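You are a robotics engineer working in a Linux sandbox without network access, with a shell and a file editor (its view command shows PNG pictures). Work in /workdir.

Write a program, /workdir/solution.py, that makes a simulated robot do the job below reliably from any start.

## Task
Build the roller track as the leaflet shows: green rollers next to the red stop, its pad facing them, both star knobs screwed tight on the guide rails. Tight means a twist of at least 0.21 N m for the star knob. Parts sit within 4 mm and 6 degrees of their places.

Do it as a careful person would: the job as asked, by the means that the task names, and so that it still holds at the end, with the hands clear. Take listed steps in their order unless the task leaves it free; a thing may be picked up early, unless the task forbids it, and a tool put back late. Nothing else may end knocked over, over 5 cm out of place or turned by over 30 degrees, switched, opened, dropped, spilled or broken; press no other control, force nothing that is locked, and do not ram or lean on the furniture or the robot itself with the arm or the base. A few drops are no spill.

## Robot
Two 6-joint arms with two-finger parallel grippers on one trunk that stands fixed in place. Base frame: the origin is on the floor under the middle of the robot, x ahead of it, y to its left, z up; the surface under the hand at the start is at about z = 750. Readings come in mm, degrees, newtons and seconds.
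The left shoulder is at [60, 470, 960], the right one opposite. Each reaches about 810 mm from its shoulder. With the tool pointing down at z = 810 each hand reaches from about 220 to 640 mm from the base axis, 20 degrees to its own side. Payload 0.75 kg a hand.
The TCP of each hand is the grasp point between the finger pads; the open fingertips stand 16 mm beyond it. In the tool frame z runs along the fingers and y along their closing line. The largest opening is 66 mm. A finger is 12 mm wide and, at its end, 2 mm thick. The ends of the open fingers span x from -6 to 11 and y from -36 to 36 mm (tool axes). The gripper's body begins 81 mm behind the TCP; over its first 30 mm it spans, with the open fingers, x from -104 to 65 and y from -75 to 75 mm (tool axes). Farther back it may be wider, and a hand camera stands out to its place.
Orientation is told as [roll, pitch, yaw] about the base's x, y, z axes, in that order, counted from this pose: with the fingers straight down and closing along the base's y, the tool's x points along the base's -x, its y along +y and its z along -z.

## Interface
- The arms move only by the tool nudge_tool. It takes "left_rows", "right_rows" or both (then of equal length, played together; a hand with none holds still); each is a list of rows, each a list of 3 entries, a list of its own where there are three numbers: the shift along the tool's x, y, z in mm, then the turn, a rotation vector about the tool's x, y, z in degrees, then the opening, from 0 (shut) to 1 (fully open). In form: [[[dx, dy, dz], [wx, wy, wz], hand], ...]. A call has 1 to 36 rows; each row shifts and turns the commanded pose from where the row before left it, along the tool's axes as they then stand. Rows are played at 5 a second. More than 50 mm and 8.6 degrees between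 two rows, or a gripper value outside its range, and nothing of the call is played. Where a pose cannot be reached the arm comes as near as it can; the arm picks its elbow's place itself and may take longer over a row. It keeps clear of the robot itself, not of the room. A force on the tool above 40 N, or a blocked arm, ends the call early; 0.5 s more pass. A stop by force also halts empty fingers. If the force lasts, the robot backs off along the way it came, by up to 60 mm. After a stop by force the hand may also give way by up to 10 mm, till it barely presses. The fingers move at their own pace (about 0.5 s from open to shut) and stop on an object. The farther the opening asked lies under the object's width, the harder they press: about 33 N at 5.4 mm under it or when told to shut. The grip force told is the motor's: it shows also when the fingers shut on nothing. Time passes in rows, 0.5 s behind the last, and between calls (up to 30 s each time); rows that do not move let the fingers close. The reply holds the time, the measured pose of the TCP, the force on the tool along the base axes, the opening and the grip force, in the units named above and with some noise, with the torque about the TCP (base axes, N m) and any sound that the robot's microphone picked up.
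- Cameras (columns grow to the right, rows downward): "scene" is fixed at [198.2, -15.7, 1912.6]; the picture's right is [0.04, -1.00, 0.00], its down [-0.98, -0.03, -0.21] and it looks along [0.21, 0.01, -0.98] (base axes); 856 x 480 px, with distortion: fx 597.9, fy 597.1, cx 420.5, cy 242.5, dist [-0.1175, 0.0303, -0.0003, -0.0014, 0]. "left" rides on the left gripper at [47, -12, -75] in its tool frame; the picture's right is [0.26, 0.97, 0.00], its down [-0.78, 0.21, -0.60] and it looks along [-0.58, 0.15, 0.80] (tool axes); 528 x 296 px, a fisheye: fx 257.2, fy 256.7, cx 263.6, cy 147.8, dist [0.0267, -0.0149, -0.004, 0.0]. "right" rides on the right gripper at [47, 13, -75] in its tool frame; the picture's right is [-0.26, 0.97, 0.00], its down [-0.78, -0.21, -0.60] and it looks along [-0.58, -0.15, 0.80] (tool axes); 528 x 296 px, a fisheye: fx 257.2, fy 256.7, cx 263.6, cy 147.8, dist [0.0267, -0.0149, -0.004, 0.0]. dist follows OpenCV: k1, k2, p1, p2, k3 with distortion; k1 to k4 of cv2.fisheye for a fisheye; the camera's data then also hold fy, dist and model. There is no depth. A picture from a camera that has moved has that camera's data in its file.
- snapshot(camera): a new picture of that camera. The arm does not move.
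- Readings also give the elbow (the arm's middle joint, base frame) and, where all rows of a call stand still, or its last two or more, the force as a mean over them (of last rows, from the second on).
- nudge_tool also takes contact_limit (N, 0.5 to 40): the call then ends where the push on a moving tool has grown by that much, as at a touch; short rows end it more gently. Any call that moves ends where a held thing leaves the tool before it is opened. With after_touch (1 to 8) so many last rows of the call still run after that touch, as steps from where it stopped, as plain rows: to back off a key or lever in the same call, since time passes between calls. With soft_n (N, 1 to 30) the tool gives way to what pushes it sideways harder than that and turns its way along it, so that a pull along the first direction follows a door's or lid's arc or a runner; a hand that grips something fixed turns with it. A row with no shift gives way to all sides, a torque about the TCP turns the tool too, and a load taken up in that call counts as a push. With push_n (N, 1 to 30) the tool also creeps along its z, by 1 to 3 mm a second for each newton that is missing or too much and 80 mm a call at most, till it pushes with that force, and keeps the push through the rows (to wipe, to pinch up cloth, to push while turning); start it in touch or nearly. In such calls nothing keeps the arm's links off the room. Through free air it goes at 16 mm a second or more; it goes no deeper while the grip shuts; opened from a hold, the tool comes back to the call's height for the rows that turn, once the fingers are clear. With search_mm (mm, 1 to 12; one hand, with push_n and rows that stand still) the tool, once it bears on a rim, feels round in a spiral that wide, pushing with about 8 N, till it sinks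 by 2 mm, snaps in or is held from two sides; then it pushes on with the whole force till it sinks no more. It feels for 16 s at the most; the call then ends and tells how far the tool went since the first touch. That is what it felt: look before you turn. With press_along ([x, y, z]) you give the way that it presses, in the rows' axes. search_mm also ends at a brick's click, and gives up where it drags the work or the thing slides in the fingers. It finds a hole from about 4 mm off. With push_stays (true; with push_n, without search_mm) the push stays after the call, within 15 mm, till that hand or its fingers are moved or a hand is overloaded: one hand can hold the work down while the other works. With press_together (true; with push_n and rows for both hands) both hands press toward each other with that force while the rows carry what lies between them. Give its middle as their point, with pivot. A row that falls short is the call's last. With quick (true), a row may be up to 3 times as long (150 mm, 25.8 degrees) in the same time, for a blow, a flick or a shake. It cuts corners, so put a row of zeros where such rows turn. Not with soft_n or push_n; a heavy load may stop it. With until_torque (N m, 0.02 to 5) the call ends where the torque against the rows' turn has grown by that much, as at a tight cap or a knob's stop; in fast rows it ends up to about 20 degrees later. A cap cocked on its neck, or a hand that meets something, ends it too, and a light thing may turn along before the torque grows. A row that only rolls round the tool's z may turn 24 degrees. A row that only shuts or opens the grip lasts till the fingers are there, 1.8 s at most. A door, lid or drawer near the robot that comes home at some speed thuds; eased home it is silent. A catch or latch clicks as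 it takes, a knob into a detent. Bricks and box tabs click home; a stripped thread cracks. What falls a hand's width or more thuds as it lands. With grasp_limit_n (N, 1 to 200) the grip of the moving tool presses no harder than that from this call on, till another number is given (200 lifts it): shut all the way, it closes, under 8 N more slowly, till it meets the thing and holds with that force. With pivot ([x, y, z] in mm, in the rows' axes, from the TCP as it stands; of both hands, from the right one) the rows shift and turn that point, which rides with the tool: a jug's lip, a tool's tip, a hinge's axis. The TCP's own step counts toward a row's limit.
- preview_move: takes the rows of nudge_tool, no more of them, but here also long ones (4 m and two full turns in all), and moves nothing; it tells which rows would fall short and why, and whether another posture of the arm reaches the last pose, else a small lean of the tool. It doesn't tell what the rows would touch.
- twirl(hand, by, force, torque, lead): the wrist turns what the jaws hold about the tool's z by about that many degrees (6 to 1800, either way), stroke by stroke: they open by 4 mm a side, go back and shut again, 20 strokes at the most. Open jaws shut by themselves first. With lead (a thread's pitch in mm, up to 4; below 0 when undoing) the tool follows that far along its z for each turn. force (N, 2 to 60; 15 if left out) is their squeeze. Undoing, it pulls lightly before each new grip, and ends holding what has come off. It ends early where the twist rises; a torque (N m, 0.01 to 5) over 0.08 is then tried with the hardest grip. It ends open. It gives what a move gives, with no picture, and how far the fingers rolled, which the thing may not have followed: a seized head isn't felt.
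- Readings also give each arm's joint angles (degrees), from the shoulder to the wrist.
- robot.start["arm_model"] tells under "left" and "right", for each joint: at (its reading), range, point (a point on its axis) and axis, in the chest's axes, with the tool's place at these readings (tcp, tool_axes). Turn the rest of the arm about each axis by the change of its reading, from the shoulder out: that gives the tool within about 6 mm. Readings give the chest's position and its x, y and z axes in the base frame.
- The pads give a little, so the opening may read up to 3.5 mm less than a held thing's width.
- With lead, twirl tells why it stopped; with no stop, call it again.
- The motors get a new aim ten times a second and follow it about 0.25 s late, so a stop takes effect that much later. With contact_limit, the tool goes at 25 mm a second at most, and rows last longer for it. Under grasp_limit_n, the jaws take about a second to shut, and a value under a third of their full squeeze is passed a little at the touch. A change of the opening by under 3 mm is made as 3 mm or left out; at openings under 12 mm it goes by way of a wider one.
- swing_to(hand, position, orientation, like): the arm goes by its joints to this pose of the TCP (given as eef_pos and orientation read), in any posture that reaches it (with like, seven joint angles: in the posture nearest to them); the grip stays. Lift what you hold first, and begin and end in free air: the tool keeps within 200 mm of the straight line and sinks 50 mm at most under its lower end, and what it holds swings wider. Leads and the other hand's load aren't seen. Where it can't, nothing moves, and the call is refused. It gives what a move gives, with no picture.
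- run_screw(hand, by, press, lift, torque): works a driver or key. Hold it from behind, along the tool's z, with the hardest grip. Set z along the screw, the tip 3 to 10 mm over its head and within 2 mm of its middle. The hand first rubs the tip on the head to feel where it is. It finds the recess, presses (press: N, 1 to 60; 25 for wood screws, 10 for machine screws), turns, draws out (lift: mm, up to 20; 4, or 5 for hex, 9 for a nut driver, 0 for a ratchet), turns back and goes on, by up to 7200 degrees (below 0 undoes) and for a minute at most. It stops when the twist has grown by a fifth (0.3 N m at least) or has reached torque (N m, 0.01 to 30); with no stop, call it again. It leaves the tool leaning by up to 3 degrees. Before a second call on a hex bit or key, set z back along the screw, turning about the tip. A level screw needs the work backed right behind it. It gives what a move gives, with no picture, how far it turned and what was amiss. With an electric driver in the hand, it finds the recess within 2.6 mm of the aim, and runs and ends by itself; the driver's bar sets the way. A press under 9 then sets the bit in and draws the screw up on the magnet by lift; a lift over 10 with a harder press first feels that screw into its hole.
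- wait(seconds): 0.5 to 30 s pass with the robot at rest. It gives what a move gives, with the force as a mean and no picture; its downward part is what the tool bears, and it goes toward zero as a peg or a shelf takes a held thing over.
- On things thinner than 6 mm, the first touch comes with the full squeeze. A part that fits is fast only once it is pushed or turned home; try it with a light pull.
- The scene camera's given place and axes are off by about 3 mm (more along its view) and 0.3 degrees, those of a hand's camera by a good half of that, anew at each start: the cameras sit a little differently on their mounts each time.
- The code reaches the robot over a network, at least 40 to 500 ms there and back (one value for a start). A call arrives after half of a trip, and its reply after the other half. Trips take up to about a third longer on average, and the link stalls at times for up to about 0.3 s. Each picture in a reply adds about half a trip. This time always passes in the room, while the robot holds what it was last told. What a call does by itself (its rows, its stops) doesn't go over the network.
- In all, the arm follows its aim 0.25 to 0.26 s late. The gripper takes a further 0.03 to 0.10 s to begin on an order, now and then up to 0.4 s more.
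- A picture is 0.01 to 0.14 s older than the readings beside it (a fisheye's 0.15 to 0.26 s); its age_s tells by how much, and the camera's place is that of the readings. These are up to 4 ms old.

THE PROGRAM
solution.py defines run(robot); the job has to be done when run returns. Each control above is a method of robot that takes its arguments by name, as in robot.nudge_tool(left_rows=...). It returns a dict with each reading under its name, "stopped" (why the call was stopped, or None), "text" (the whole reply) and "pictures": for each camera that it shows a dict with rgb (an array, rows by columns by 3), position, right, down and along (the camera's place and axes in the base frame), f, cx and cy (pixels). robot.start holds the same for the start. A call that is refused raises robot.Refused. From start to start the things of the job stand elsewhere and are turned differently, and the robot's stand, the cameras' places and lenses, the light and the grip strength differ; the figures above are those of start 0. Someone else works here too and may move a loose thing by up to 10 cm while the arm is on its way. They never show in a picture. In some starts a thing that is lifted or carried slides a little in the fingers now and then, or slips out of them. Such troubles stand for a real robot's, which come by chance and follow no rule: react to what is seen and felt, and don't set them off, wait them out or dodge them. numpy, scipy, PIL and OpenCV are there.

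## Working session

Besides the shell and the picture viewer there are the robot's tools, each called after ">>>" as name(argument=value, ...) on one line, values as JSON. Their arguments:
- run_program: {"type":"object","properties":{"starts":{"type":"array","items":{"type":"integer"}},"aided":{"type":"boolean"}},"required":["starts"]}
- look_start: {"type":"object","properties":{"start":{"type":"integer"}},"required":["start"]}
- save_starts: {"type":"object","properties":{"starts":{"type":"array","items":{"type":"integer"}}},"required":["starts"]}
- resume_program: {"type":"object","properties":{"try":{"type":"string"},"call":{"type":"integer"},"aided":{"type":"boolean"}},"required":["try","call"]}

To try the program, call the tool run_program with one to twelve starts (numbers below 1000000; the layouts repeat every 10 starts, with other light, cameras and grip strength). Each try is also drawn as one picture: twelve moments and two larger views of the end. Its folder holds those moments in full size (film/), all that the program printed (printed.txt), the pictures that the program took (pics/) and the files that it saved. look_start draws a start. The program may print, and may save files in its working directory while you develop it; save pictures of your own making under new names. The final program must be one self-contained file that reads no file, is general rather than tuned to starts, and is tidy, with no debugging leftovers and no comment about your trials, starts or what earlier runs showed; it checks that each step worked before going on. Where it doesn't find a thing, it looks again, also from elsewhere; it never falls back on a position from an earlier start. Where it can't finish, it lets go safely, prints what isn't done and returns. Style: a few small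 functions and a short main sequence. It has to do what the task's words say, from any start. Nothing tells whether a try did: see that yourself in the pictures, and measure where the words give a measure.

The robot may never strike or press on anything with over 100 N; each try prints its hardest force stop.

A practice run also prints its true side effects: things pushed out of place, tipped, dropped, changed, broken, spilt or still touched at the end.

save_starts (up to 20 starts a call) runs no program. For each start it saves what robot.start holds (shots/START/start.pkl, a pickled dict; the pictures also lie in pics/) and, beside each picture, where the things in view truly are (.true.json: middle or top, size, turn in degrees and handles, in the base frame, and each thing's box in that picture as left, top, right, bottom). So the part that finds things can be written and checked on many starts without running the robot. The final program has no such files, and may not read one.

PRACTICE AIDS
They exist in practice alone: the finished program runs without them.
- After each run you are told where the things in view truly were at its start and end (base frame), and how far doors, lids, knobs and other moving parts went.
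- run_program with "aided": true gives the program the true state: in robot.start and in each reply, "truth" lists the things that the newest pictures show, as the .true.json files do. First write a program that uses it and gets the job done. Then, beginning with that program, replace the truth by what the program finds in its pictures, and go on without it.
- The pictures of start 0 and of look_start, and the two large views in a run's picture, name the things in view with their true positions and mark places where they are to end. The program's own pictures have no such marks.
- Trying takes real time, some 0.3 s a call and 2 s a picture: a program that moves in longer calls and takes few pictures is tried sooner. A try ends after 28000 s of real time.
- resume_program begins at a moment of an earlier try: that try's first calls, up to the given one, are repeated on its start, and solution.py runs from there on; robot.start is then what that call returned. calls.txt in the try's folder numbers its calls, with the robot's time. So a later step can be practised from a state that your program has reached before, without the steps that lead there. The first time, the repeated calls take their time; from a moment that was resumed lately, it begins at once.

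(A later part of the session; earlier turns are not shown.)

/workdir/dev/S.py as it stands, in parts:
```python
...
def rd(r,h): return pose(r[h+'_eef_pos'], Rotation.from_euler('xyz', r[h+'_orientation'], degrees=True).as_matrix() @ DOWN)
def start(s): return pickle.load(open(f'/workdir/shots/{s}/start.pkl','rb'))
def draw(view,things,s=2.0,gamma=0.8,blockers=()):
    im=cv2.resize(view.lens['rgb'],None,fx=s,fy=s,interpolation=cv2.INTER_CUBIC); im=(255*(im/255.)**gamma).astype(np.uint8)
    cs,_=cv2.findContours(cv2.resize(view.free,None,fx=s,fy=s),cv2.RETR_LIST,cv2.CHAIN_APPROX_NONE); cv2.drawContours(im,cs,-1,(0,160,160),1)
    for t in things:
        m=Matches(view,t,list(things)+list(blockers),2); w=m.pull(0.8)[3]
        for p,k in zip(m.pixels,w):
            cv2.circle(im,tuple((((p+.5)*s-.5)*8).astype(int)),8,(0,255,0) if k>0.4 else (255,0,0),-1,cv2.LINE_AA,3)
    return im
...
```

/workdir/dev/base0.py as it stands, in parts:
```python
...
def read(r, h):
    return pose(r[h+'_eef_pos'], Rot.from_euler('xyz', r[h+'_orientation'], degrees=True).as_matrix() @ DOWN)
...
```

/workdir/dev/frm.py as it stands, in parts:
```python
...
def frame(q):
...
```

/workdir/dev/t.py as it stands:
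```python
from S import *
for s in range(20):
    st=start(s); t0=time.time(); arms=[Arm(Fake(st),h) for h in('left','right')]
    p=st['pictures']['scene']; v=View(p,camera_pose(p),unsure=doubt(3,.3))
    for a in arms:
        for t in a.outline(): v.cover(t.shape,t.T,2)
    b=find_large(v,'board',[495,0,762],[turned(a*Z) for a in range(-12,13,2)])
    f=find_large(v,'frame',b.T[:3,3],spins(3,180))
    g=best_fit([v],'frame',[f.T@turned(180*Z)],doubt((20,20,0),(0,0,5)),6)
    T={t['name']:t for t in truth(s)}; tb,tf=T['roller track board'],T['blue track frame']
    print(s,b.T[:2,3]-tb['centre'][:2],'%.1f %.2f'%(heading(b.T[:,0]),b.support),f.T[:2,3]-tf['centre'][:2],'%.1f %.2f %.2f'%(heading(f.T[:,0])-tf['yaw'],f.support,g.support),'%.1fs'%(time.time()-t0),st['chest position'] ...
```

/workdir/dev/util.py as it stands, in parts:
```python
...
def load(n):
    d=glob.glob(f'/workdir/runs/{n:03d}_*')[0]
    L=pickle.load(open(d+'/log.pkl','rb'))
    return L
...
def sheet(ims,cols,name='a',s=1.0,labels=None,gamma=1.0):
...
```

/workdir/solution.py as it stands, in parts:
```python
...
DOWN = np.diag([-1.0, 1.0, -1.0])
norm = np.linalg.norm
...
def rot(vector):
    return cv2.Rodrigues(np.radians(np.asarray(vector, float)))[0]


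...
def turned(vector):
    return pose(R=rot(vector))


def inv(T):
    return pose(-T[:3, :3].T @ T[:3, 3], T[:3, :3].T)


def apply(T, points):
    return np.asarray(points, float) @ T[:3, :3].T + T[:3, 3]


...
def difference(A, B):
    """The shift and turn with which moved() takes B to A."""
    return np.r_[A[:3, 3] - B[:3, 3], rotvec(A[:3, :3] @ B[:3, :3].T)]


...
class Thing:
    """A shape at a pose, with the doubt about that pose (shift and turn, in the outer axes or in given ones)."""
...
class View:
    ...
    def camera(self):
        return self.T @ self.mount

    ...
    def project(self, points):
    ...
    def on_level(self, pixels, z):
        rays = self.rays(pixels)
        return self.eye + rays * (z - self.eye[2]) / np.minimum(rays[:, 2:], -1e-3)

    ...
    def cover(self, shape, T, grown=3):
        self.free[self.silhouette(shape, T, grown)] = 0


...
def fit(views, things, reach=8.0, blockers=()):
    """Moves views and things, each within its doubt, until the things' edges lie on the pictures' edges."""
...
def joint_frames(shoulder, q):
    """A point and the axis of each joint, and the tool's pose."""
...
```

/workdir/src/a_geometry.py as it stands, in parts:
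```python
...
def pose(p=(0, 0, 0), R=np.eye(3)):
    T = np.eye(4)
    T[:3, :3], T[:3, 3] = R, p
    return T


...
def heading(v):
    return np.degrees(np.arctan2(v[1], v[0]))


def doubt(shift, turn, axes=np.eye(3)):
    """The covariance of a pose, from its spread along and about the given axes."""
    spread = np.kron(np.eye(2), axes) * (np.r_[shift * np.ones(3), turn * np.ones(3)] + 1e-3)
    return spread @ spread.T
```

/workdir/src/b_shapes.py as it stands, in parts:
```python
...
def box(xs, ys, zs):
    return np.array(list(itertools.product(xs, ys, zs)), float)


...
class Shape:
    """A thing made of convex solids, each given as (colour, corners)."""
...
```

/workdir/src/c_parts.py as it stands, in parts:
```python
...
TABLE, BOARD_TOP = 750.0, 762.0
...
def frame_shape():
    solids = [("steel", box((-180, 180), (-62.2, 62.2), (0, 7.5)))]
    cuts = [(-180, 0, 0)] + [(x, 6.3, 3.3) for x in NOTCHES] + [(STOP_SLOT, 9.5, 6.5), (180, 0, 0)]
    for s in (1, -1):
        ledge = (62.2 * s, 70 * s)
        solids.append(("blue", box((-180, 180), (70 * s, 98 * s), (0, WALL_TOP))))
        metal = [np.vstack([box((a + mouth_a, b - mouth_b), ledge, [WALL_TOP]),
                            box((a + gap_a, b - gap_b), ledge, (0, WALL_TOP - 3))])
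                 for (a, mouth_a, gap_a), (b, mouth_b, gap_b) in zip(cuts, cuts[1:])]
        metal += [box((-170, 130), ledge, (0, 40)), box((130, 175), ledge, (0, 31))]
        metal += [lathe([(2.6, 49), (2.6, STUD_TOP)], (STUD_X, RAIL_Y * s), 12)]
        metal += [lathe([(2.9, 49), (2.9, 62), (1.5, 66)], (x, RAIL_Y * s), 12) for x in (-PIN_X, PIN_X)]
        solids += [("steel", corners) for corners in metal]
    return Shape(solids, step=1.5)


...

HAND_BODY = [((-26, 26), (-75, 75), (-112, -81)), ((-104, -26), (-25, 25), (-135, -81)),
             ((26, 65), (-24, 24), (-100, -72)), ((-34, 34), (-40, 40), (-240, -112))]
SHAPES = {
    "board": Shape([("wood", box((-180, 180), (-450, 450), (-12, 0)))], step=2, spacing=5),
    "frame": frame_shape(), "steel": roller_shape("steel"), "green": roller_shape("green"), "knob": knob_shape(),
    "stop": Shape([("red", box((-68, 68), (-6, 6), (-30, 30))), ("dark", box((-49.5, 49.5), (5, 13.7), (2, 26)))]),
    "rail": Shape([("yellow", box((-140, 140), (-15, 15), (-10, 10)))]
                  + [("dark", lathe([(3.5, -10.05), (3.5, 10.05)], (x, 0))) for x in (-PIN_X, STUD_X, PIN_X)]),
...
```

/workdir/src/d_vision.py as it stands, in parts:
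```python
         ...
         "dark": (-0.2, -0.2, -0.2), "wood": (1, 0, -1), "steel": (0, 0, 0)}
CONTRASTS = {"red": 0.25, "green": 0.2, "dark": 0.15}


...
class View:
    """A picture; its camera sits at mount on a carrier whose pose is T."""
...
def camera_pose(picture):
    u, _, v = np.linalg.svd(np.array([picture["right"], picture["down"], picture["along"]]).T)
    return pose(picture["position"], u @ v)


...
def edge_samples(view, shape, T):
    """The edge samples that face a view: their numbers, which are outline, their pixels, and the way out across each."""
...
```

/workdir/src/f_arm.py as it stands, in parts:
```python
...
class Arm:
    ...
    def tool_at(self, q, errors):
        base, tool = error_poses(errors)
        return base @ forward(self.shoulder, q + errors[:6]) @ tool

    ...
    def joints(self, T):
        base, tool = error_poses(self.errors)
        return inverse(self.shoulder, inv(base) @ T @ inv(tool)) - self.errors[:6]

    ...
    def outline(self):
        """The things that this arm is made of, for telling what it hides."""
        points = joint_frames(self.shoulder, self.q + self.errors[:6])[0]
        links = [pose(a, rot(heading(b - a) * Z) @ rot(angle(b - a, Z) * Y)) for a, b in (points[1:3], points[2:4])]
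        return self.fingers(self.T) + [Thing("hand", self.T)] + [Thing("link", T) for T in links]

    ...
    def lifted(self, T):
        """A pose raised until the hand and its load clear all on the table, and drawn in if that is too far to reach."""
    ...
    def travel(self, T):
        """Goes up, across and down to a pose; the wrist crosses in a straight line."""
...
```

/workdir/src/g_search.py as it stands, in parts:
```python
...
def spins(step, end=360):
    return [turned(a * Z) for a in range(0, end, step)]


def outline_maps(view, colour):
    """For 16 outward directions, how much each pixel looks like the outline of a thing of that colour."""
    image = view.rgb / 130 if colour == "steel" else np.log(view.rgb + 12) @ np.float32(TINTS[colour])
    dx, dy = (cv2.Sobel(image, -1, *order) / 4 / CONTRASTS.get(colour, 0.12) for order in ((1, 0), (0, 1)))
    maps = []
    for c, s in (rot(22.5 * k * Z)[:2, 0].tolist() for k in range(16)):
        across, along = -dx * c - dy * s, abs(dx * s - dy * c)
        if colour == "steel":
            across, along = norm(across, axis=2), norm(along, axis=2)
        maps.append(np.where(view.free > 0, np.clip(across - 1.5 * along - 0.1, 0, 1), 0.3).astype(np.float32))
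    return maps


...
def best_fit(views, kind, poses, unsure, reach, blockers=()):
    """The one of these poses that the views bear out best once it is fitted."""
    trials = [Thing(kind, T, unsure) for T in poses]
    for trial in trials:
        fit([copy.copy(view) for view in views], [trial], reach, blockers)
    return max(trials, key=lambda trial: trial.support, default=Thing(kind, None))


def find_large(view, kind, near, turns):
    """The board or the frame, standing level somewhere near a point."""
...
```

View /workdir/v/a.png

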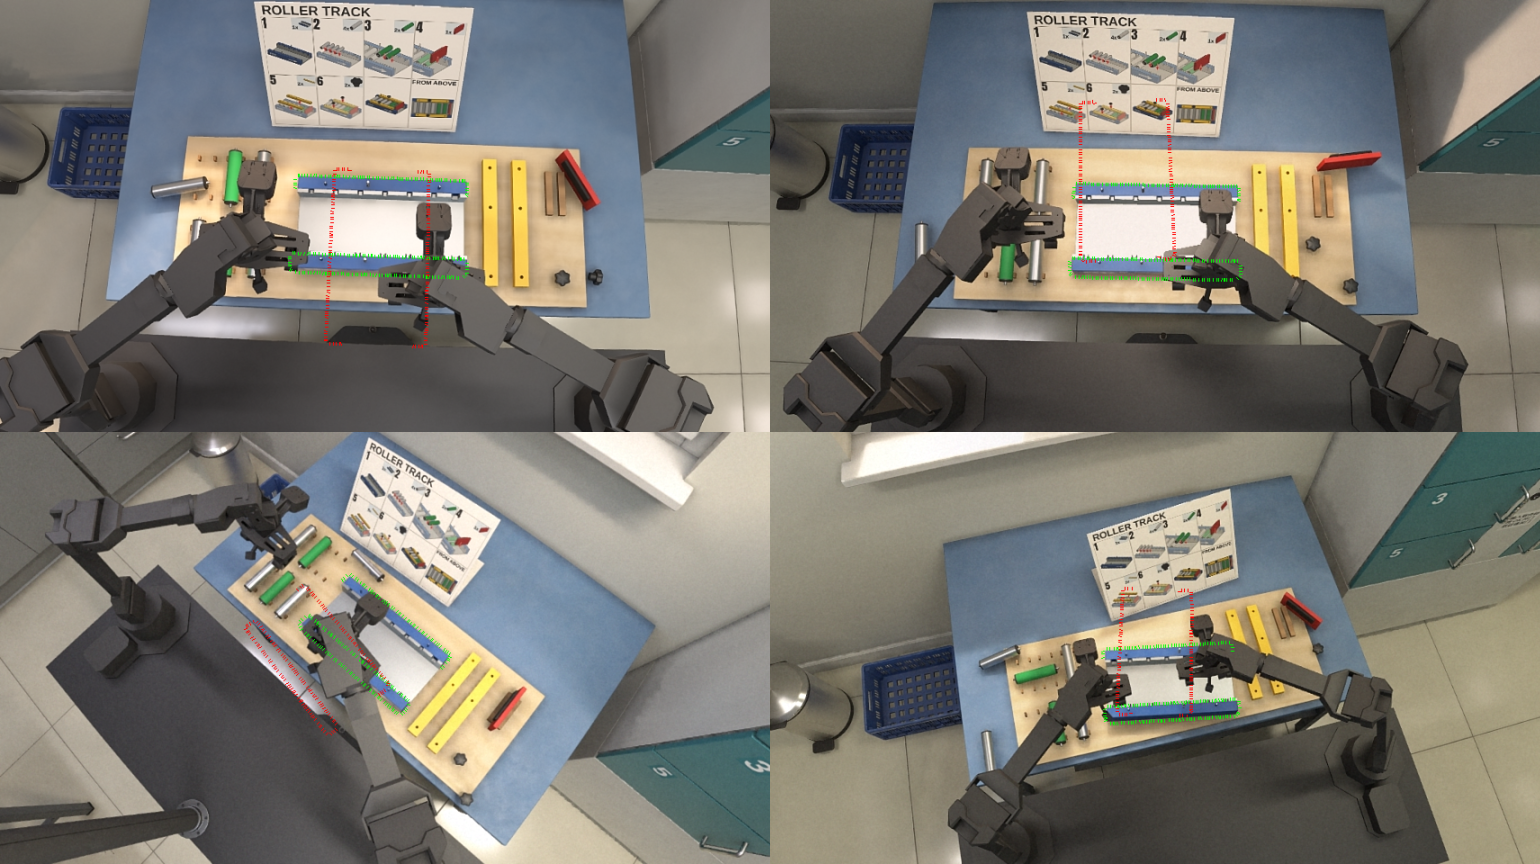

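```bash
cd /workdir/dev; export OMP_NUM_THREADS=1 OPENBLAS_NUM_THREADS=1; cat > t2.py <<'E'
from S import *
st=start(0); p=st['pictures']['scene']; v=View(p,camera_pose(p)); F=pose([359,-11,762])
maps=np.array(outline_maps(v,'blue')); seen,o,px,ac=edge_samples(v,SHAPES['frame'],F); o&=SHAPES['frame'].colours[seen]=='blue'
print(o.sum(), SHAPES['frame'].colours[0]); w=np.round(heading(ac[o].T)/22.5).astype(int)%16; print(maps[w,px[o,1].astype(int),px[o,0].astype(int)].mean())
E
python3 t2.py
```

```text
146 steel
0.0069375667
```

```bash
cd /workdir/src; python3 - <<'E'
c=open('c_parts.py').read()
c=c.replace('''    solids = [("steel", box((-180, 180), (-62.2, 62.2), (0, 7.5)))]
''','''    solids = []
''').replace("    return Shape(solids, step=1.5)","    return Shape(solids + [(\"steel\", box((-180, 180), (-62.2, 62.2), (0, 7.5)))], step=1.5)")
open('c_parts.py','w').write(c)
d=open('d_vision.py').read().replace('''CONTRASTS = {"red": 0.25, "green": 0.2, "dark": 0.15}
''','''LEAST_TINT = {"blue": 0.15, "yellow": 0.15, "red": 0.4, "green": 0.3, "wood": 0.05}
''');open('d_vision.py','w').write(d)
d=open('g_search.py').read()
d=d.replace(" / 4 / CONTRASTS.get(colour, 0.12) for order in ((1, 0), (0, 1)))"," * 2 * tinted for order in ((1, 0), (0, 1)))").replace("    dx, dy =","    tinted = cv2.dilate(image, np.ones((7, 7))) > LEAST_TINT.get(colour, -np.inf)\n    dx, dy =")
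open('g_search.py','w').write(d)
E
cd ../dev;  export OMP_NUM_THREADS=1 OPENBLAS_NUM_THREADS=1; python3 t.py | cut -c1-68
```

```text
0 [4.01 7.11] 0.1 0.89 [1.96 6.31] 180.1 0.70 0.80 4.4s [-0.0, -0.0,
1 [ 3.67 10.79] -0.0 0.94 [2.39 8.81] -0.1 0.84 0.76 4.2s [-0.1, -0.
2 [3.69 1.91] 0.3 0.89 [-2.44 -1.59] 180.4 0.70 0.71 3.7s [0.1, -0.1
3 [ 9.22 -0.84] 0.1 0.93 [6.75 1.49] 0.1 0.80 0.72 3.6s [0.0, -0.1, 
4 [3.54 3.97] 0.0 0.97 [1.03 5.33] 179.8 0.78 0.84 3.6s [-0.0, -0.0,
5 [3.   3.74] -0.0 0.95 [-1.    4.37] 180.0 0.73 0.76 3.7s [-0.0, -0
6 [ 3.88 -0.24] 0.0 0.87 [-0.62  2.02] 179.9 0.71 0.75 3.4s [0.1, -0
7 [ 7.9  -0.42] -0.3 0.95 [ 1.73 -2.16] 179.8 0.72 0.82 4.3s [0.0, 0
8 [ 2.99 -1.56] -0.1 0.95 [-1.2  -2.62] -0.1 0.80 0.73 4.0s [0.0, -0
9 [13.31 -2.59] -0.2 0.91 [ 5.26 -0.77] -0.1 0.83 0.77 4.2s [-0.1, -
10 [1.35 2.92] -0.0 0.87 [-2.37  0.95] 180.0 0.70 0.74 3.5s [-0.0, -
11 [3.83 2.8 ] 0.1 0.94 [-1.15  4.36] -0.2 0.80 0.75 2.8s [0.0, 0.1,
12 [0.1  5.34] 0.5 0.90 [ 4.97 -5.11] 180.6 0.66 0.76 3.0s [0.1, -0.
13 [-2.   -5.69] 0.2 0.94 [-8.96 -0.98] 0.1 0.76 0.71 2.5s [-0.1, -0
14 [-4.03  5.64] 0.1 0.81 [-4.24 -0.75] 179.6 0.61 0.64 2.2s [0.0, 0
15 [ 4.53 -1.83] 0.0 0.91 [ 3.54 40.6 ] 180.2 0.69 0.71 3.1s [0.2, -
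16 [ 6.59 -3.09] 0.1 0.94 [ 6.02 -1.99] 180.2 0.71 0.80 2.7s [0.0, -
17 [1.85 2.1 ] 0.1 0.96 [-2.11  0.2 ] 180.1 0.74 0.80 3.1s [-0.3, 0.
18 [5.19 0.33] -0.2 0.96 [ 4.5  -0.73] -0.2 0.83 0.74 3.2s [-0.0, 0.
19 [ 6.65 -1.75] -0.1 0.88 [ 3.17 -1.86] -0.1 0.87 0.74 3.5s [-0.1, 
```

```bash
cd /workdir/src; cat > h_room.py <<'E'
# ---------------------------------------------------------------- free room

CELL, MAP_CORNER, MAP_SIZE = 2.0, np.array([60.0, -800.0]), (420, 800)
MAP_POINTS = np.stack(np.indices(MAP_SIZE), -1) * CELL + MAP_CORNER
FINGER_POINTS = np.vstack([box(xs, ys, [z]) for xs, ys, z in (
    ((-6, 2, 10), (0, 3), 16), ((-6, 2, 11), (0, 7), 6), ((-10, 2, 13), (2, 12), -8),
    ((-16, 0, 16), (4, 20), -25), ((-27, 0, 28), (7, 27), -50))])
BODY_POINTS = np.vstack([box(*(np.linspace(a, b, (b - a) // step + 2) for (a, b), step in zip(sides, (28, 28, 70))))
                         for sides in HAND_BODY])


def cells(points):
    return tuple(np.clip(np.round((points[..., k] - MAP_CORNER[k]) / CELL), 0, MAP_SIZE[k] - 1).astype(int) for k in (0, 1))


def height_map(things):
    """The top of these things over each cell of the table."""
    heights = np.full(MAP_SIZE, TABLE, np.float32)
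    for thing in things:
        for (_, corners), planes in zip(thing.shape.solids, thing.shape.planes):
            patch = tuple(slice(k.min(), k.max() + 1) for k in cells(apply(thing.T, corners)))
            planes = planes @ inv(thing.T)
            upward = planes[:, 2] > 0
            z = -(MAP_POINTS[patch] @ planes[:, :2].T + planes[:, 3]) / (planes[:, 2] + np.where(upward, 1e-6, -1e-6))
            top = z[..., upward].min(-1)
            heights[patch] = np.maximum(heights[patch], top * (top > z[..., ~upward].max(-1)))
    return heights


def grown(image, by):
    return cv2.dilate(image, cv2.getStructuringElement(cv2.MORPH_ELLIPSE, (2 * round(by / CELL) + 1,) * 2))


def strain(q):
    """How awkward postures are; infinite beyond what the arm does well."""
    room = np.minimum(q - [-100, -90, STRAIGHT_ELBOW + 7, -110, 14, -168], [100, 64, 168, 110, 121, 168] - q)
    return np.where(room.min(-1) > 0, np.exp(-abs(room) / 10) @ [1, 1, 3, 1, 1, 1], np.inf)


class Room:
    """Where a hand fits in among some things."""

    def __init__(self, things):
        self.heights = height_map(things)
        self.near, self.about, self.far = (grown(self.heights, by) for by in (2, 6, 16))

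    def effort(self, arm, tools, openings=WIDE_OPEN):
        """How hard each tool pose is to take; infinite if it is out of reach or the hand would touch something."""
        efforts = strain(arm.joints(tools))
        able = np.isfinite(efforts)
        tools, half = tools[able], np.broadcast_to(openings, able.shape)[able, None, None] / 2

        def above(points, heights):
            points = points @ tools[:, :3, :3].transpose(0, 2, 1) + tools[:, None, :3, 3]
            return np.min(points[..., 2] - heights[cells(points)], axis=1)

        fingers = np.concatenate([(FINGER_POINTS + half * Y) * [1, side, 1] for side in (1, -1)], axis=1)
        tips, around, body = above(fingers, self.near), above(fingers, self.about), above(BODY_POINTS, self.far)
        cramp = np.exp(-abs(tips) / 1.5) * 2 + 0.7 * (around < 0) + 2 * np.exp(-abs(body) / 8)
        efforts[able] += np.where((tips > 0.8) & (body > 4), cramp, np.inf)
        return efforts


E
cat > i_bench.py <<'E'
# ---------------------------------------------------------------- the bench

LEVEL = doubt((1, 1, 0), (0, 0, 0.2))
SHIFTED = doubt((6, 6, 0), (0, 0, 1))


class Bench:
    """The robot and what it knows of the things before it."""

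    def __init__(self, robot):
        self.robot = robot
        self.arms = self.left, self.right = Arm(robot, "left"), Arm(robot, "right")
        self.left.other, self.right.other = self.right, self.left
        picture = robot.start["pictures"]["scene"]
        self.scene = View(picture, camera_pose(picture), unsure=doubt(4, 0.3))
        self.board = self.frame = None
        self.parts = []

    def things(self, without=()):
        return [thing for thing in (self.board, self.frame, *self.parts) if thing not in without]

    def room(self, *without):
        return Room(self.things(without) + [Thing("fittings", self.board.T)])

    def park(self, arm):
        """Folds an arm where it hides least of the table from the scene camera."""
        def hidden(q):
            points, _, T = joint_frames(arm.shoulder, q)
            body = np.linspace([points[2], points[3]], [points[3], T[:3, 3]], 6).reshape(-1, 3)
            x, y, _ = self.scene.on_level(self.scene.project(body), TABLE).T
            return np.clip(np.minimum(x - 100, 780 - abs(y)), 0, 250).sum() + abs(q[0])

        q = min((np.array([turn * arm.side, -38, 115, 0, 103, 0.0]) for turn in range(-45, 61, 15)), key=hidden)
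        if abs(q - arm.q).max() > 5:
            arm.travel(arm.tool_at(q, arm.errors))

    def overview(self):
        """A picture from the scene camera, with the arms out of the way."""
        for arm in self.arms:
            self.park(arm)
        self.scene = View(self.robot.snapshot(camera="scene")["pictures"]["scene"], self.scene.T, unsure=self.scene.doubt)
        for thing in self.left.outline() + self.right.outline():
            self.scene.cover(thing.shape, thing.T)
        return self.scene

    def hand_view(self, arm):
        J = arm.slopes(arm.q)
        view = View(self.robot.snapshot(camera=arm.hand)["pictures"][arm.hand], arm.T, arm.mount, J @ arm.doubt @ J.T)
        for thing in arm.fingers(arm.T) + arm.other.outline():
            view.cover(thing.shape, thing.T)
        return view

    def view_from_afar(self, arm, target):
        """Looks at a point from the posture about which least is known, and learns from what it sees."""
        turns = [rot(yaw * Z) @ rot(pitch * Y) @ rot(roll * X) @ DOWN
                 for yaw in range(0, 360, 30) for pitch in (-10, 15, 40) for roll in (-20, 20)]
        tools = np.array([arm.lifted(pose(target - R @ [-40, 0, 170], R)) for R in turns])
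        efforts = self.room().effort(arm, tools)
        slopes = [arm.slopes(q) * [[1], [1], [1], [4], [4], [4]] for q in arm.joints(tools)]
        gains = [np.log(np.trace(J @ arm.doubt @ J.T)) for J in slopes]
        arm.travel(tools[np.argmin(efforts + abs(arm.joints(tools) - arm.q).max(1) / 300 - gains)])
        view = self.hand_view(arm)
        spread = np.sqrt(np.diag(view.doubt) @ [1, 1, 1, 20, 20, 20])
        fit([view], self.things(), np.clip(2 * spread, 12, 40))
        arm.learn(view)
        return view

    def survey(self):
        view = self.overview()
        self.board = find_large(view, "board", (495, 0, BOARD_TOP), [turned(a * Z) for a in range(-12, 13, 2)])
        self.frame = find_large(view, "frame", self.board.T[:3, 3], spins(3, 180))
        self.frame = best_fit([view], "frame", [self.frame.T @ R for R in spins(180)], SHIFTED, 5)
        self.board.doubt, self.frame.doubt = doubt(0, 0), SHIFTED
        views = [view]
        for arm in self.arms:
            for x, y in ((0, 130), (-90, 400), (-90, 100), (80, 420), (30, 180), (-20, 330)):
                views.append(self.view_from_afar(arm, apply(self.board.T, (x, y * arm.side, 0))))
            self.park(arm)
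        return views


E
python3 - <<'E'
c=open('c_parts.py').read()
c=c.replace('''    "frame": frame_shape(),''','''    "fittings": fittings_shape(), "frame": frame_shape(),''').replace('''HAND_BODY =''','''def fittings_shape():
    """What stands on the board besides the parts, and the room behind it where the leaflet leans."""
    solids = [np.vstack([box((190, 400), (-360, 360), [-12]), box((280, 400), (-360, 360), [260])])]
    return Shape([("wood", corners) for corners in solids], step=50)


HAND_BODY =''',1)
open('c_parts.py','w').write(c)
E
cd ../dev; cat > rec.py <<'E'
import pickle,time,traceback
np.set_printoptions(suppress=True,linewidth=200,precision=2)
LOG=[]
class Rec:
    def __init__(s,robot): s._r=robot; s.start=robot.start; s.Refused=robot.Refused; LOG.clear(); LOG.append(('start',{},robot.start))
    def __getattr__(s,n):
        if n.startswith('_'): raise AttributeError(n)
        def f(**k):
            r=getattr(s._r,n)(**k); LOG.append((n,k,r)); return r
        return f
NOTES=[]
def note(*a): NOTES.append(f'{len(LOG)-1} '+' '.join(f'{x:.2f}' if isinstance(x,float) else str(x) for x in a))
def save():
    pickle.dump(LOG,open('log.pkl','wb')); open('notes.txt','w').write('\n'.join(NOTES)+'\n')
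_run=globals().get('run')
def run(robot):
    try: _run(Rec(robot))
    finally: save()
E
cat > e5.py <<'E'
def run(robot):
    b=Bench(robot); l=Arm.learn
    def learn(a,v): d=difference(v.T,a.T); l(a,v); note(a.hand,a.q.round(),d,b.board.support,b.frame.support,b.frame.T[:2,3])
    Arm.learn=learn
    b.survey(); b.overview()
    for a in b.arms: note(a.errors)
E
cat > mk <<'E'
#!/bin/bash
cd /workdir/dev; cat ../src/[a-y]_*.py "$@" rec.py > ../solution.py
E
chmod +x mk; ./mk e5.py
cat > mock.py <<'E'
from S import *
class Mock:
    Refused=RuntimeError
    def __init__(s,n): s.start=start(n); s.r=dict(s.start,stopped=None); s.T={h:rd(s.start,h) for h in('left','right')}; s.rows=0
    def snapshot(s,camera): return s.start
    def nudge_tool(s,**k):
        for h in s.T:
            for row in k.get(h+'_rows',[]):
                assert norm(row[0])<50 and norm(row[1])<8.6,row; s.T[h]=s.T[h]@pose(row[0],rot(row[1])); s.r[h+'_opening']=row[2]*66; s.rows+=1
            s.r[h+'_eef_pos']=s.T[h][:3,3]; s.r[h+'_orientation']=Rotation.from_matrix(s.T[h][:3,:3]@DOWN).as_euler('xyz',degrees=True)
        json.dumps(k); return dict(s.r)
if __name__=='__main__':
    import os; os.chdir('/tmp'); exec(open('/workdir/solution.py').read()); m=Mock(int(sys.argv[1])); t0=time.time(); run(m); print('\n'.join(NOTES),m.rows,time.time()-t0)
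E
export OMP_NUM_THREADS=1 OPENBLAS_NUM_THREADS=1; python3 mock.py 0
```

```text
5 left [-31.  19.  94. -26.  58. -51.] [  3.5   -2.68 -16.37   1.37   8.2    4.91] 0.10 0.19 [410.59 -10.91]
7 left [-61.   2. 127.  40.  74.  24.] [ 2.88 -7.01  4.78 -0.31 -1.9  -0.75] 0.25 0.16 [408.65   4.  ]
9 left [-81.  13. 114.  55.  55.  50.] [ 1.94 -0.54 -0.4   0.17 -0.34  0.34] 0.18 0.14 [409.74   3.37]
12 left [ 24.  14. 110. -52.  58. -82.] [-0.17 -1.26  0.28 -0.01  0.15 -0.01] 0.05 0.08 [409.76   3.6 ]
14 left [ -9.  16. 107. -52.  56. -40.] [ 1.25 -0.17  0.17  0.07  0.08  0.02] 0.04 0.16 [409.52   3.6 ]
16 left [  3.   0. 120. -25.  60.  55.] [ 0.7  -0.29  0.39 -0.37 -0.15  0.11] 0.16 0.10 [409.42   3.62]
19 right [28. 17. 98. 27. 59. 48.] [-9.99 23.14 11.26  0.29  5.15  3.07] 0.15 0.20 [409.16   3.52]
21 right [ 55.   1. 134. -43.  68. -19.] [-0.3   5.45  4.21 -0.54 -1.61 -0.57] 0.14 0.06 [409.19   3.06]
23 right [ 77.  32.  85. -43.  76. -82.] [-5.4  -3.38 -0.53  0.88 -0.1  -0.04] 0.19 0.09 [409.21   3.23]
25 right [ -19.   19.   99.   24.   53. -149.] [ 1.77  0.65  0.96  0.14 -0.08 -0.29] 0.12 0.20 [409.17   3.22]
27 right [  4.  19. 109.  51.  56.  43.] [0.11 1.15 0.51 0.26 0.04 0.06] 0.04 0.14 [409.2    2.62]
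29 right [-19.  18. 110.  42.  68.  74.] [ 0.73  0.84 -0.02  0.27 -0.   -0.03] 0.14 0.15 [409.14   2.41]
31 [ 0.36  2.02 -0.04 -0.49  3.33 -6.46  7.19 -7.91  2.86  0.19  0.35 -0.17 -0.31 -0.28  0.24 -0.06 -0.03 -0.09  0.    0.    0.    0.    0.    0.  ]
31 [ 1.42  0.73 -2.08  1.49  5.83  1.03  4.21  3.99  5.44 -0.29  0.05  0.31  0.09  1.25  0.01  0.08  0.31  0.02  0.    0.    0.    0.    0.    0.  ] 279 11.235116004943848
```

>>> run_program(starts=[2,14,9], aided=true)

```text
start 2: the program ran to its end; ended at 82 s after 30 calls; force stops 0; side effects: none; picture: runs/007_start2/film.png
truly, at the start (base frame, mm): blue track frame middle [442.0, 42.0, 803.0], turned -55.0 degrees; steel roller middle [365.0, 294.0, 777.0], turned -90.0 degrees; steel roller middle [368.0, 483.0, 776.0], turned 150.0 degrees; steel roller middle [525.0, 295.0, 777.0], turned -90.0 degrees; steel roller middle [525.0, 425.0, 777.0], turned -90.0 degrees; green brake roller middle [365.0, 359.0, 777.0], turned -90.0 degrees; green brake roller middle [525.0, 360.0, 777.0], turned -90.0 degrees; red end stop middle [526.0, -476.0, 766.0], turned 90.0 degrees; yellow guide rail middle [445.0, -206.0, 772.0], turned -180.0 degrees; yellow guide rail middle [445.0, -272.0, 772.0], turned -180.0 degrees; star knob middle [321.0, -472.0, 763.0], turned 51.0 degrees; star knob middle [374.0, -325.0, 775.0], turned 147.0 degrees; roller track board middle [445.0, 30.0, 762.0], turned -90.0 degrees
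truly, at the end (base frame, mm): blue track frame middle [442.0, 42.0, 803.0], turned -55.0 degrees; steel roller middle [365.0, 294.0, 777.0], turned -90.0 degrees; steel roller middle [368.0, 483.0, 776.0], turned 150.0 degrees; steel roller middle [525.0, 295.0, 777.0], turned -90.0 degrees; steel roller middle [525.0, 425.0, 777.0], turned -90.0 degrees; green brake roller middle [365.0, 359.0, 777.0], turned -90.0 degrees; green brake roller middle [525.0, 360.0, 777.0], turned -90.0 degrees; red end stop middle [526.0, -476.0, 766.0], turned 90.0 degrees; yellow guide rail middle [445.0, -206.0, 772.0], turned -180.0 degrees; yellow guide rail middle [445.0, -272.0, 772.0], turned -180.0 degrees; star knob middle [321.0, -472.0, 763.0], turned 51.0 degrees; star knob middle [374.0, -325.0, 775.0], turned 147.0 degrees
truly, parts that move: middle left locker door turns from 0 (shut) to 100 (open) degrees: 0 at the start, 0 to 0 on the way, 0 at the end; bottom left locker door turns from 0 (shut) to 100 (open) degrees: 0 at the start, 0 to 0 on the way, 0 at the end

start 14: the program ran to its end; ended at 77 s after 30 calls; force stops 0; side effects: none; picture: runs/007_start14/film.png
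truly, at the start (base frame, mm): blue track frame middle [474.0, -40.0, 803.0], turned -89.0 degrees; steel roller middle [365.0, 244.0, 777.0], turned -90.0 degrees; steel roller middle [466.0, 522.0, 765.0], turned 59.0 degrees; steel roller middle [525.0, 244.0, 777.0], turned -90.0 degrees; steel roller middle [569.0, 561.0, 765.0], turned -73.0 degrees; green brake roller middle [365.0, 309.0, 777.0], turned -90.0 degrees; green brake roller middle [525.0, 309.0, 777.0], turned -90.0 degrees; red end stop middle [562.0, -516.0, 760.0], turned 98.0 degrees; yellow guide rail middle [445.0, -256.0, 772.0], turned -180.0 degrees; yellow guide rail middle [445.0, -322.0, 772.0], turned -180.0 degrees; star knob middle [275.0, -362.0, 775.0], turned 2.0 degrees; star knob middle [366.0, -432.0, 775.0], turned -128.0 degrees; roller track board middle [445.0, -20.0, 762.0], turned -90.0 degrees; leaflet middle [771.0, -63.0, 883.0], turned -85.0 degrees
truly, at the end (base frame, mm): blue track frame middle [474.0, -40.0, 803.0], turned -89.0 degrees; steel roller middle [365.0, 244.0, 777.0], turned -90.0 degrees; steel roller middle [466.0, 522.0, 765.0], turned 59.0 degrees; steel roller middle [525.0, 244.0, 777.0], turned -90.0 degrees; steel roller middle [569.0, 561.0, 765.0], turned -73.0 degrees; green brake roller middle [365.0, 309.0, 777.0], turned -90.0 degrees; green brake roller middle [525.0, 309.0, 777.0], turned -90.0 degrees; red end stop middle [562.0, -516.0, 760.0], turned 98.0 degrees; yellow guide rail middle [445.0, -256.0, 772.0], turned -180.0 degrees; yellow guide rail middle [445.0, -322.0, 772.0], turned -180.0 degrees; star knob middle [275.0, -362.0, 775.0], turned 2.0 degrees; star knob middle [366.0, -432.0, 775.0], turned -128.0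 degrees
truly, parts that move: middle left locker door turns from 0 (shut) to 100 (open) degrees: 0 at the start, 0 to 0 on the way, 0 at the end; bottom left locker door turns from 0 (shut) to 100 (open) degrees: 0 at the start, 0 to 0 on the way, 0 at the end

start 9: the program ran to its end; ended at 80 s after 30 calls; force stops 0; side effects: none; picture: runs/007_start9/film.png
truly, at the start (base frame, mm): blue track frame middle [404.0, -24.0, 803.0], turned 80.0 degrees; steel roller middle [365.0, 244.0, 777.0], turned -90.0 degrees; steel roller middle [326.0, 512.0, 765.0], turned -91.0 degrees; steel roller middle [525.0, 244.0, 777.0], turned -90.0 degrees; steel roller middle [596.0, 441.0, 775.0], turned 9.0 degrees; green brake roller middle [365.0, 309.0, 777.0], turned -90.0 degrees; green brake roller middle [520.0, 344.0, 777.0], turned 3.0 degrees; red end stop middle [527.0, -457.0, 792.0], turned -56.0 degrees; yellow guide rail middle [445.0, -256.0, 772.0], turned -180.0 degrees; yellow guide rail middle [445.0, -322.0, 772.0], turned -180.0 degrees; star knob middle [288.0, -467.0, 775.0], turned 64.0 degrees; star knob middle [409.0, -479.0, 763.0], turned -53.0 degrees; roller track board middle [445.0, -20.0, 762.0], turned -90.0 degrees; leaflet middle [764.0, -98.0, 883.0], turned -82.0 degrees
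truly, at the end (base frame, mm): blue track frame middle [404.0, -24.0, 803.0], turned 80.0 degrees; steel roller middle [365.0, 244.0, 777.0], turned -90.0 degrees; steel roller middle [326.0, 512.0, 765.0], turned -91.0 degrees; steel roller middle [525.0, 244.0, 777.0], turned -90.0 degrees; steel roller middle [596.0, 441.0, 775.0], turned 9.0 degrees; green brake roller middle [365.0, 309.0, 777.0], turned -90.0 degrees; green brake roller middle [520.0, 344.0, 777.0], turned 3.0 degrees; red end stop middle [527.0, -457.0, 792.0], turned -56.0 degrees; yellow guide rail middle [445.0, -256.0, 772.0], turned -180.0 degrees; yellow guide rail middle [445.0, -322.0, 772.0], turned -180.0 degrees; star knob middle [288.0, -467.0, 775.0], turned 64.0 degrees; star knob middle [409.0, -479.0, 763.0], turned -53.0 degrees
truly, parts that move: middle left locker door turns from 0 (shut) to 100 (open) degrees: 0 at the start, 0 to 0 on the way, 0 at the end; bottom left locker door turns from 0 (shut) to 100 (open) degrees: 0 at the start, 0 to 0 on the way, 0 at the end
```

```bash
cd /workdir; cat runs/007*/notes.txt
```

```text
5 left [-32.  18.  96. -26.  58. -51.] [-1.8   4.65  0.17  0.64  1.42  0.5 ] 0.86 0.67 [475.4 -37.4]
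7 left [-60.   8. 122.  37.  77.  20.] [-2.82 -0.19 -0.48 -0.22 -0.2  -0.82] 0.94 0.58 [474.86 -38.79]
9 left [-28.  11. 119. -61.  44. -96.] [ 1.34 -3.21  1.72 -0.52  0.36 -0.7 ] 0.96 0.69 [472.2  -38.32]
11 left [ 21.  16. 112. -54.  57. -89.] [-1.15  3.06  0.63  0.01 -0.09  0.02] 0.53 0.70 [472.26 -37.22]
13 left [ -53.   18.   98.   22.   49. -123.] [ 0.87 -0.21 -0.14  0.08 -0.05 -0.02] 0.96 0.60 [471.83 -37.5 ]
15 left [ 11.  12. 117. -47.  69. -31.] [ 0.05 -2.1  -0.57 -0.22  0.07 -0.09] 0.98 0.00 [471.83 -37.5 ]
18 right [27. 16. 99. 27. 58. 47.] [ 0.52  0.81  4.64  1.08  3.49 -3.24] 0.91 0.74 [471.09 -37.61]
20 right [ 57.   2. 131. -42.  74. -22.] [-3.    1.57 -1.18  0.4  -0.3   0.1 ] 0.96 0.66 [470.6  -37.08]
22 right [ 79.  34.  81. -44.  83. -86.] [ 0.16 -0.15  1.43  0.26  0.07  0.11] 0.92 0.69 [470.78 -37.15]
24 right [ -16.   19.   98.   24.   58. -150.] [ 0.21 -0.12 -0.53 -0.2   0.07 -0.01] 0.78 0.65 [470.69 -37.11]
26 right [  7.  18. 107.  49.  60.  42.] [ 0.03  0.16 -0.32  0.02  0.07 -0.05] 0.96 0.67 [470.61 -37.23]
28 right [ 44.   8. 113. -25.  67.  54.] [ 0.01 -0.08 -0.03  0.07 -0.22  0.03] 0.90 0.71 [470.62 -37.09]
30 [ 0.14  0.8  -0.51  0.28  1.17 -0.46 -1.77 -1.63  5.03 -0.23 -0.03  0.06 -0.03 -0.6   0.32 -0.25 -0.1  -0.01  0.    0.    0.    0.    0.    0.  ]
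30 [-0.33  0.03 -0.29  1.81  1.28  2.98 -2.84 -0.42  2.7   0.04  0.28 -0.11 -0.08  0.77 -0.05  0.06 -0.01  0.04  0.    0.    0.    0.    0.    0.  ]
5 left [-25.  15. 100. -27.  60. -46.] [ 3.91 -0.39  1.29  0.36 -0.12 -1.4 ] 0.98 0.80 [446.35  40.82]
7 left [-54.   2. 132.  41.  73.  20.] [-3.56 -0.26 -0.61  0.06  1.01 -0.08] 0.90 0.68 [445.68  41.17]
9 left [-78.  31.  86.  43.  82.  80.] [ 0.02  0.81 -1.04 -0.31  0.37  0.11] 0.88 0.69 [445.13  41.67]
11 left [ 18.  19.  98. -25.  59. 147.] [-0.94  0.68 -0.54 -0.07  0.15 -0.14] 0.75 0.69 [445.13  41.23]
13 left [ -4.  20. 105. -50.  63. -46.] [-0.59 -0.07  0.25  0.11 -0.15 -0.02] 0.95 0.74 [445.18  41.24]
15 left [-41.   7. 114.  23.  66. -56.] [-0.19 -0.44  0.5   0.06 -0.04  0.05] 0.84 0.69 [445.19  41.48]
18 right [ 20.  18. 107.  53.  52.  55.] [ 7.74 -2.23  4.38  0.62  3.14 -4.32] 0.93 0.73 [445.37  41.52]
20 right [ 60.  10. 120. -40.  78. -24.] [-2.14  2.64 -4.61  1.57 -0.58  0.36] 0.93 0.69 [445.41  41.77]
22 right [ 81.  23. 100. -53.  62. -99.] [ 2.13 -0.89  3.59  0.22  0.67 -0.08] 0.88 0.73 [445.49  41.81]
24 right [  -8.   17.  100.   23.   57. -143.] [-0.17  0.11  0.07 -0.6   0.07  0.02] 0.71 0.64 [445.5   42.04]
26 right [ 23.  19.  96.  23.  60. -25.] [ 0.51  0.01 -0.04 -0.07  0.03  0.02] 0.87 0.64 [445.48  42.25]
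28 right [ -8.  16. 110.  47.  70.  75.] [ 0.22  1.09 -0.01  0.17 -0.07 -0.04] 0.98 0.00 [445.48  42.25]
30 [ 0.35  0.31 -0.38 -0.16  0.43  1.8  -0.44  0.88  1.53  0.15  0.12  0.05  0.22  0.14 -0.03 -0.27 -0.38  0.03  0.    0.    0.    0.    0.    0.  ]
30 [ 0.03 -1.04  0.12  1.25 -0.43  4.43 -7.52 -2.7   0.15 -0.03  0.83 -0.19 -0.58  0.28 -0.78  0.22 -0.18  0.07  0.    0.    0.    0.    0.    0.  ]
5 left [-19.  20. 104. -52.  54. -55.] [11.8  -0.08  2.43 -0.24  0.36  0.88] 0.96 0.78 [414.06 -26.24]
7 left [-59.   9. 122.  39.  78.  20.] [ 3.02  6.26 -0.41  0.57  0.45  0.42] 0.93 0.73 [415.47 -28.05]
9 left [-81.  17. 110.  54.  59.  46.] [-0.8  -1.77 -1.72  0.84  0.24 -0.03] 0.83 0.82 [416.43 -28.55]
11 left [ 11.  17. 100. -25.  56. 143.] [ 0.93 -1.68 -0.67 -0.62 -0.06  0.14] 0.80 0.77 [416.29 -28.59]
13 left [-25.  19.  94. -26.  61. -44.] [ 0.18 -0.82  0.34 -0.08 -0.18  0.01] 0.98 0.80 [416.28 -27.94]
15 left [ 11.  16. 111. -46.  70. -78.] [ 0.48 -0.22  0.06 -0.13  0.   -0.01] 0.86 0.76 [416.24 -27.89]
18 right [ 12.  17. 108.  52.  57.  49.] [13.78 -5.27  3.61  0.39  0.48 -2.18] 0.91 0.79 [416.14 -27.87]
20 right [ 55.   4. 129. -42.  75. -23.] [-2.79 -2.52 -4.53  0.53  0.31  0.09] 0.80 0.72 [416.14 -27.37]
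22 right [ 78.  35.  79. -44.  85. -85.] [ 0.43  1.35  0.43 -0.42 -0.02 -0.09] 0.91 0.78 [416.01 -27.46]
24 right [ -16.   20.   96.   24.   60. -148.] [0.05 0.61 0.11 0.03 0.08 0.19] 0.63 0.72 [416.01 -27.32]
26 right [ 25.   7. 115.  19.  44.   9.] [ 0.15  0.25 -0.26 -0.01 -0.03  0.01] 0.86 0.79 [416.01 -27.14]
28 right [-16.  18. 107.  44.  75.  76.] [-0.4   0.74 -0.15  0.    0.01  0.11] 0.79 0.71 [416.04 -26.94]
30 [ 0.58  0.42  0.07 -0.87  0.4  -0.39 15.62  1.58  2.83  0.12 -0.18 -0.35  0.14  0.04  0.42  0.04 -0.1  -0.01  0.    0.    0.    0.    0.    0.  ]
30 [-0.54 -0.45 -0.05  1.06 -0.35  1.02  4.55 -2.98 -0.76  0.01  0.21  0.06 -0.62  0.21 -0.28  0.09 -0.19  0.01  0.    0.    0.    0.    0.    0.  ]
```

```bash
cd /workdir/dev; export OMP_NUM_THREADS=1 OPENBLAS_NUM_THREADS=1; cat >> S.py <<'E'
def log(d): return pickle.load(open(glob.glob(f'/workdir/runs/{d}')[0]+'/log.pkl','rb'))
E
cat > sv.py <<'E'
from S import *
class Play:
    def __init__(s,L): s.L=L; s.start=L[0][2]; s.i=0
    def snapshot(s,camera): return s.L[s.i][2]
def survey(d):
    L=log(d); P=Play(L); b=Bench(P); b.park=lambda a:None; views=[]
    for i,(n,k,r) in enumerate(L):
        P.i=i
        if 'clock' in r: [a.note(r) for a in b.arms]
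        elif k['camera']=='scene':
            if views: break
            v=b.overview(); views.append(v)
            b.board = find_large(v, "board", (495, 0, BOARD_TOP), [turned(a * Z) for a in range(-12, 13, 2)])
            b.frame = find_large(v, "frame", b.board.T[:3, 3], spins(3, 180))
            b.frame = best_fit([v], "frame", [b.frame.T @ R for R in spins(180)], SHIFTED, 5); b.board.doubt, b.frame.doubt = doubt(0, 0), SHIFTED
        else:
            a=getattr(b,k['camera']); a.errors[-6:] = a.doubt[-6:] = a.doubt[:, -6:] = 0; a.doubt[-6:, -6:] = ARM_DOUBT[-6:, -6:]
            v=b.hand_view(a); fit([v], b.things(), np.clip(2*np.sqrt(np.diag(v.doubt) @ [1, 1, 1, 20, 20, 20]), 12, 40)); a.learn(v); views.append(v)
    return b,views
if __name__=='__main__':
    b,V=survey('007_start14'); sheet([draw(v,b.things(),1.0) for v in V[1:]]+[cv2.resize(draw(V[0],b.things(),1.0),(528,296))],3)
E
python3 sv.py
```

```text
(no output)
```

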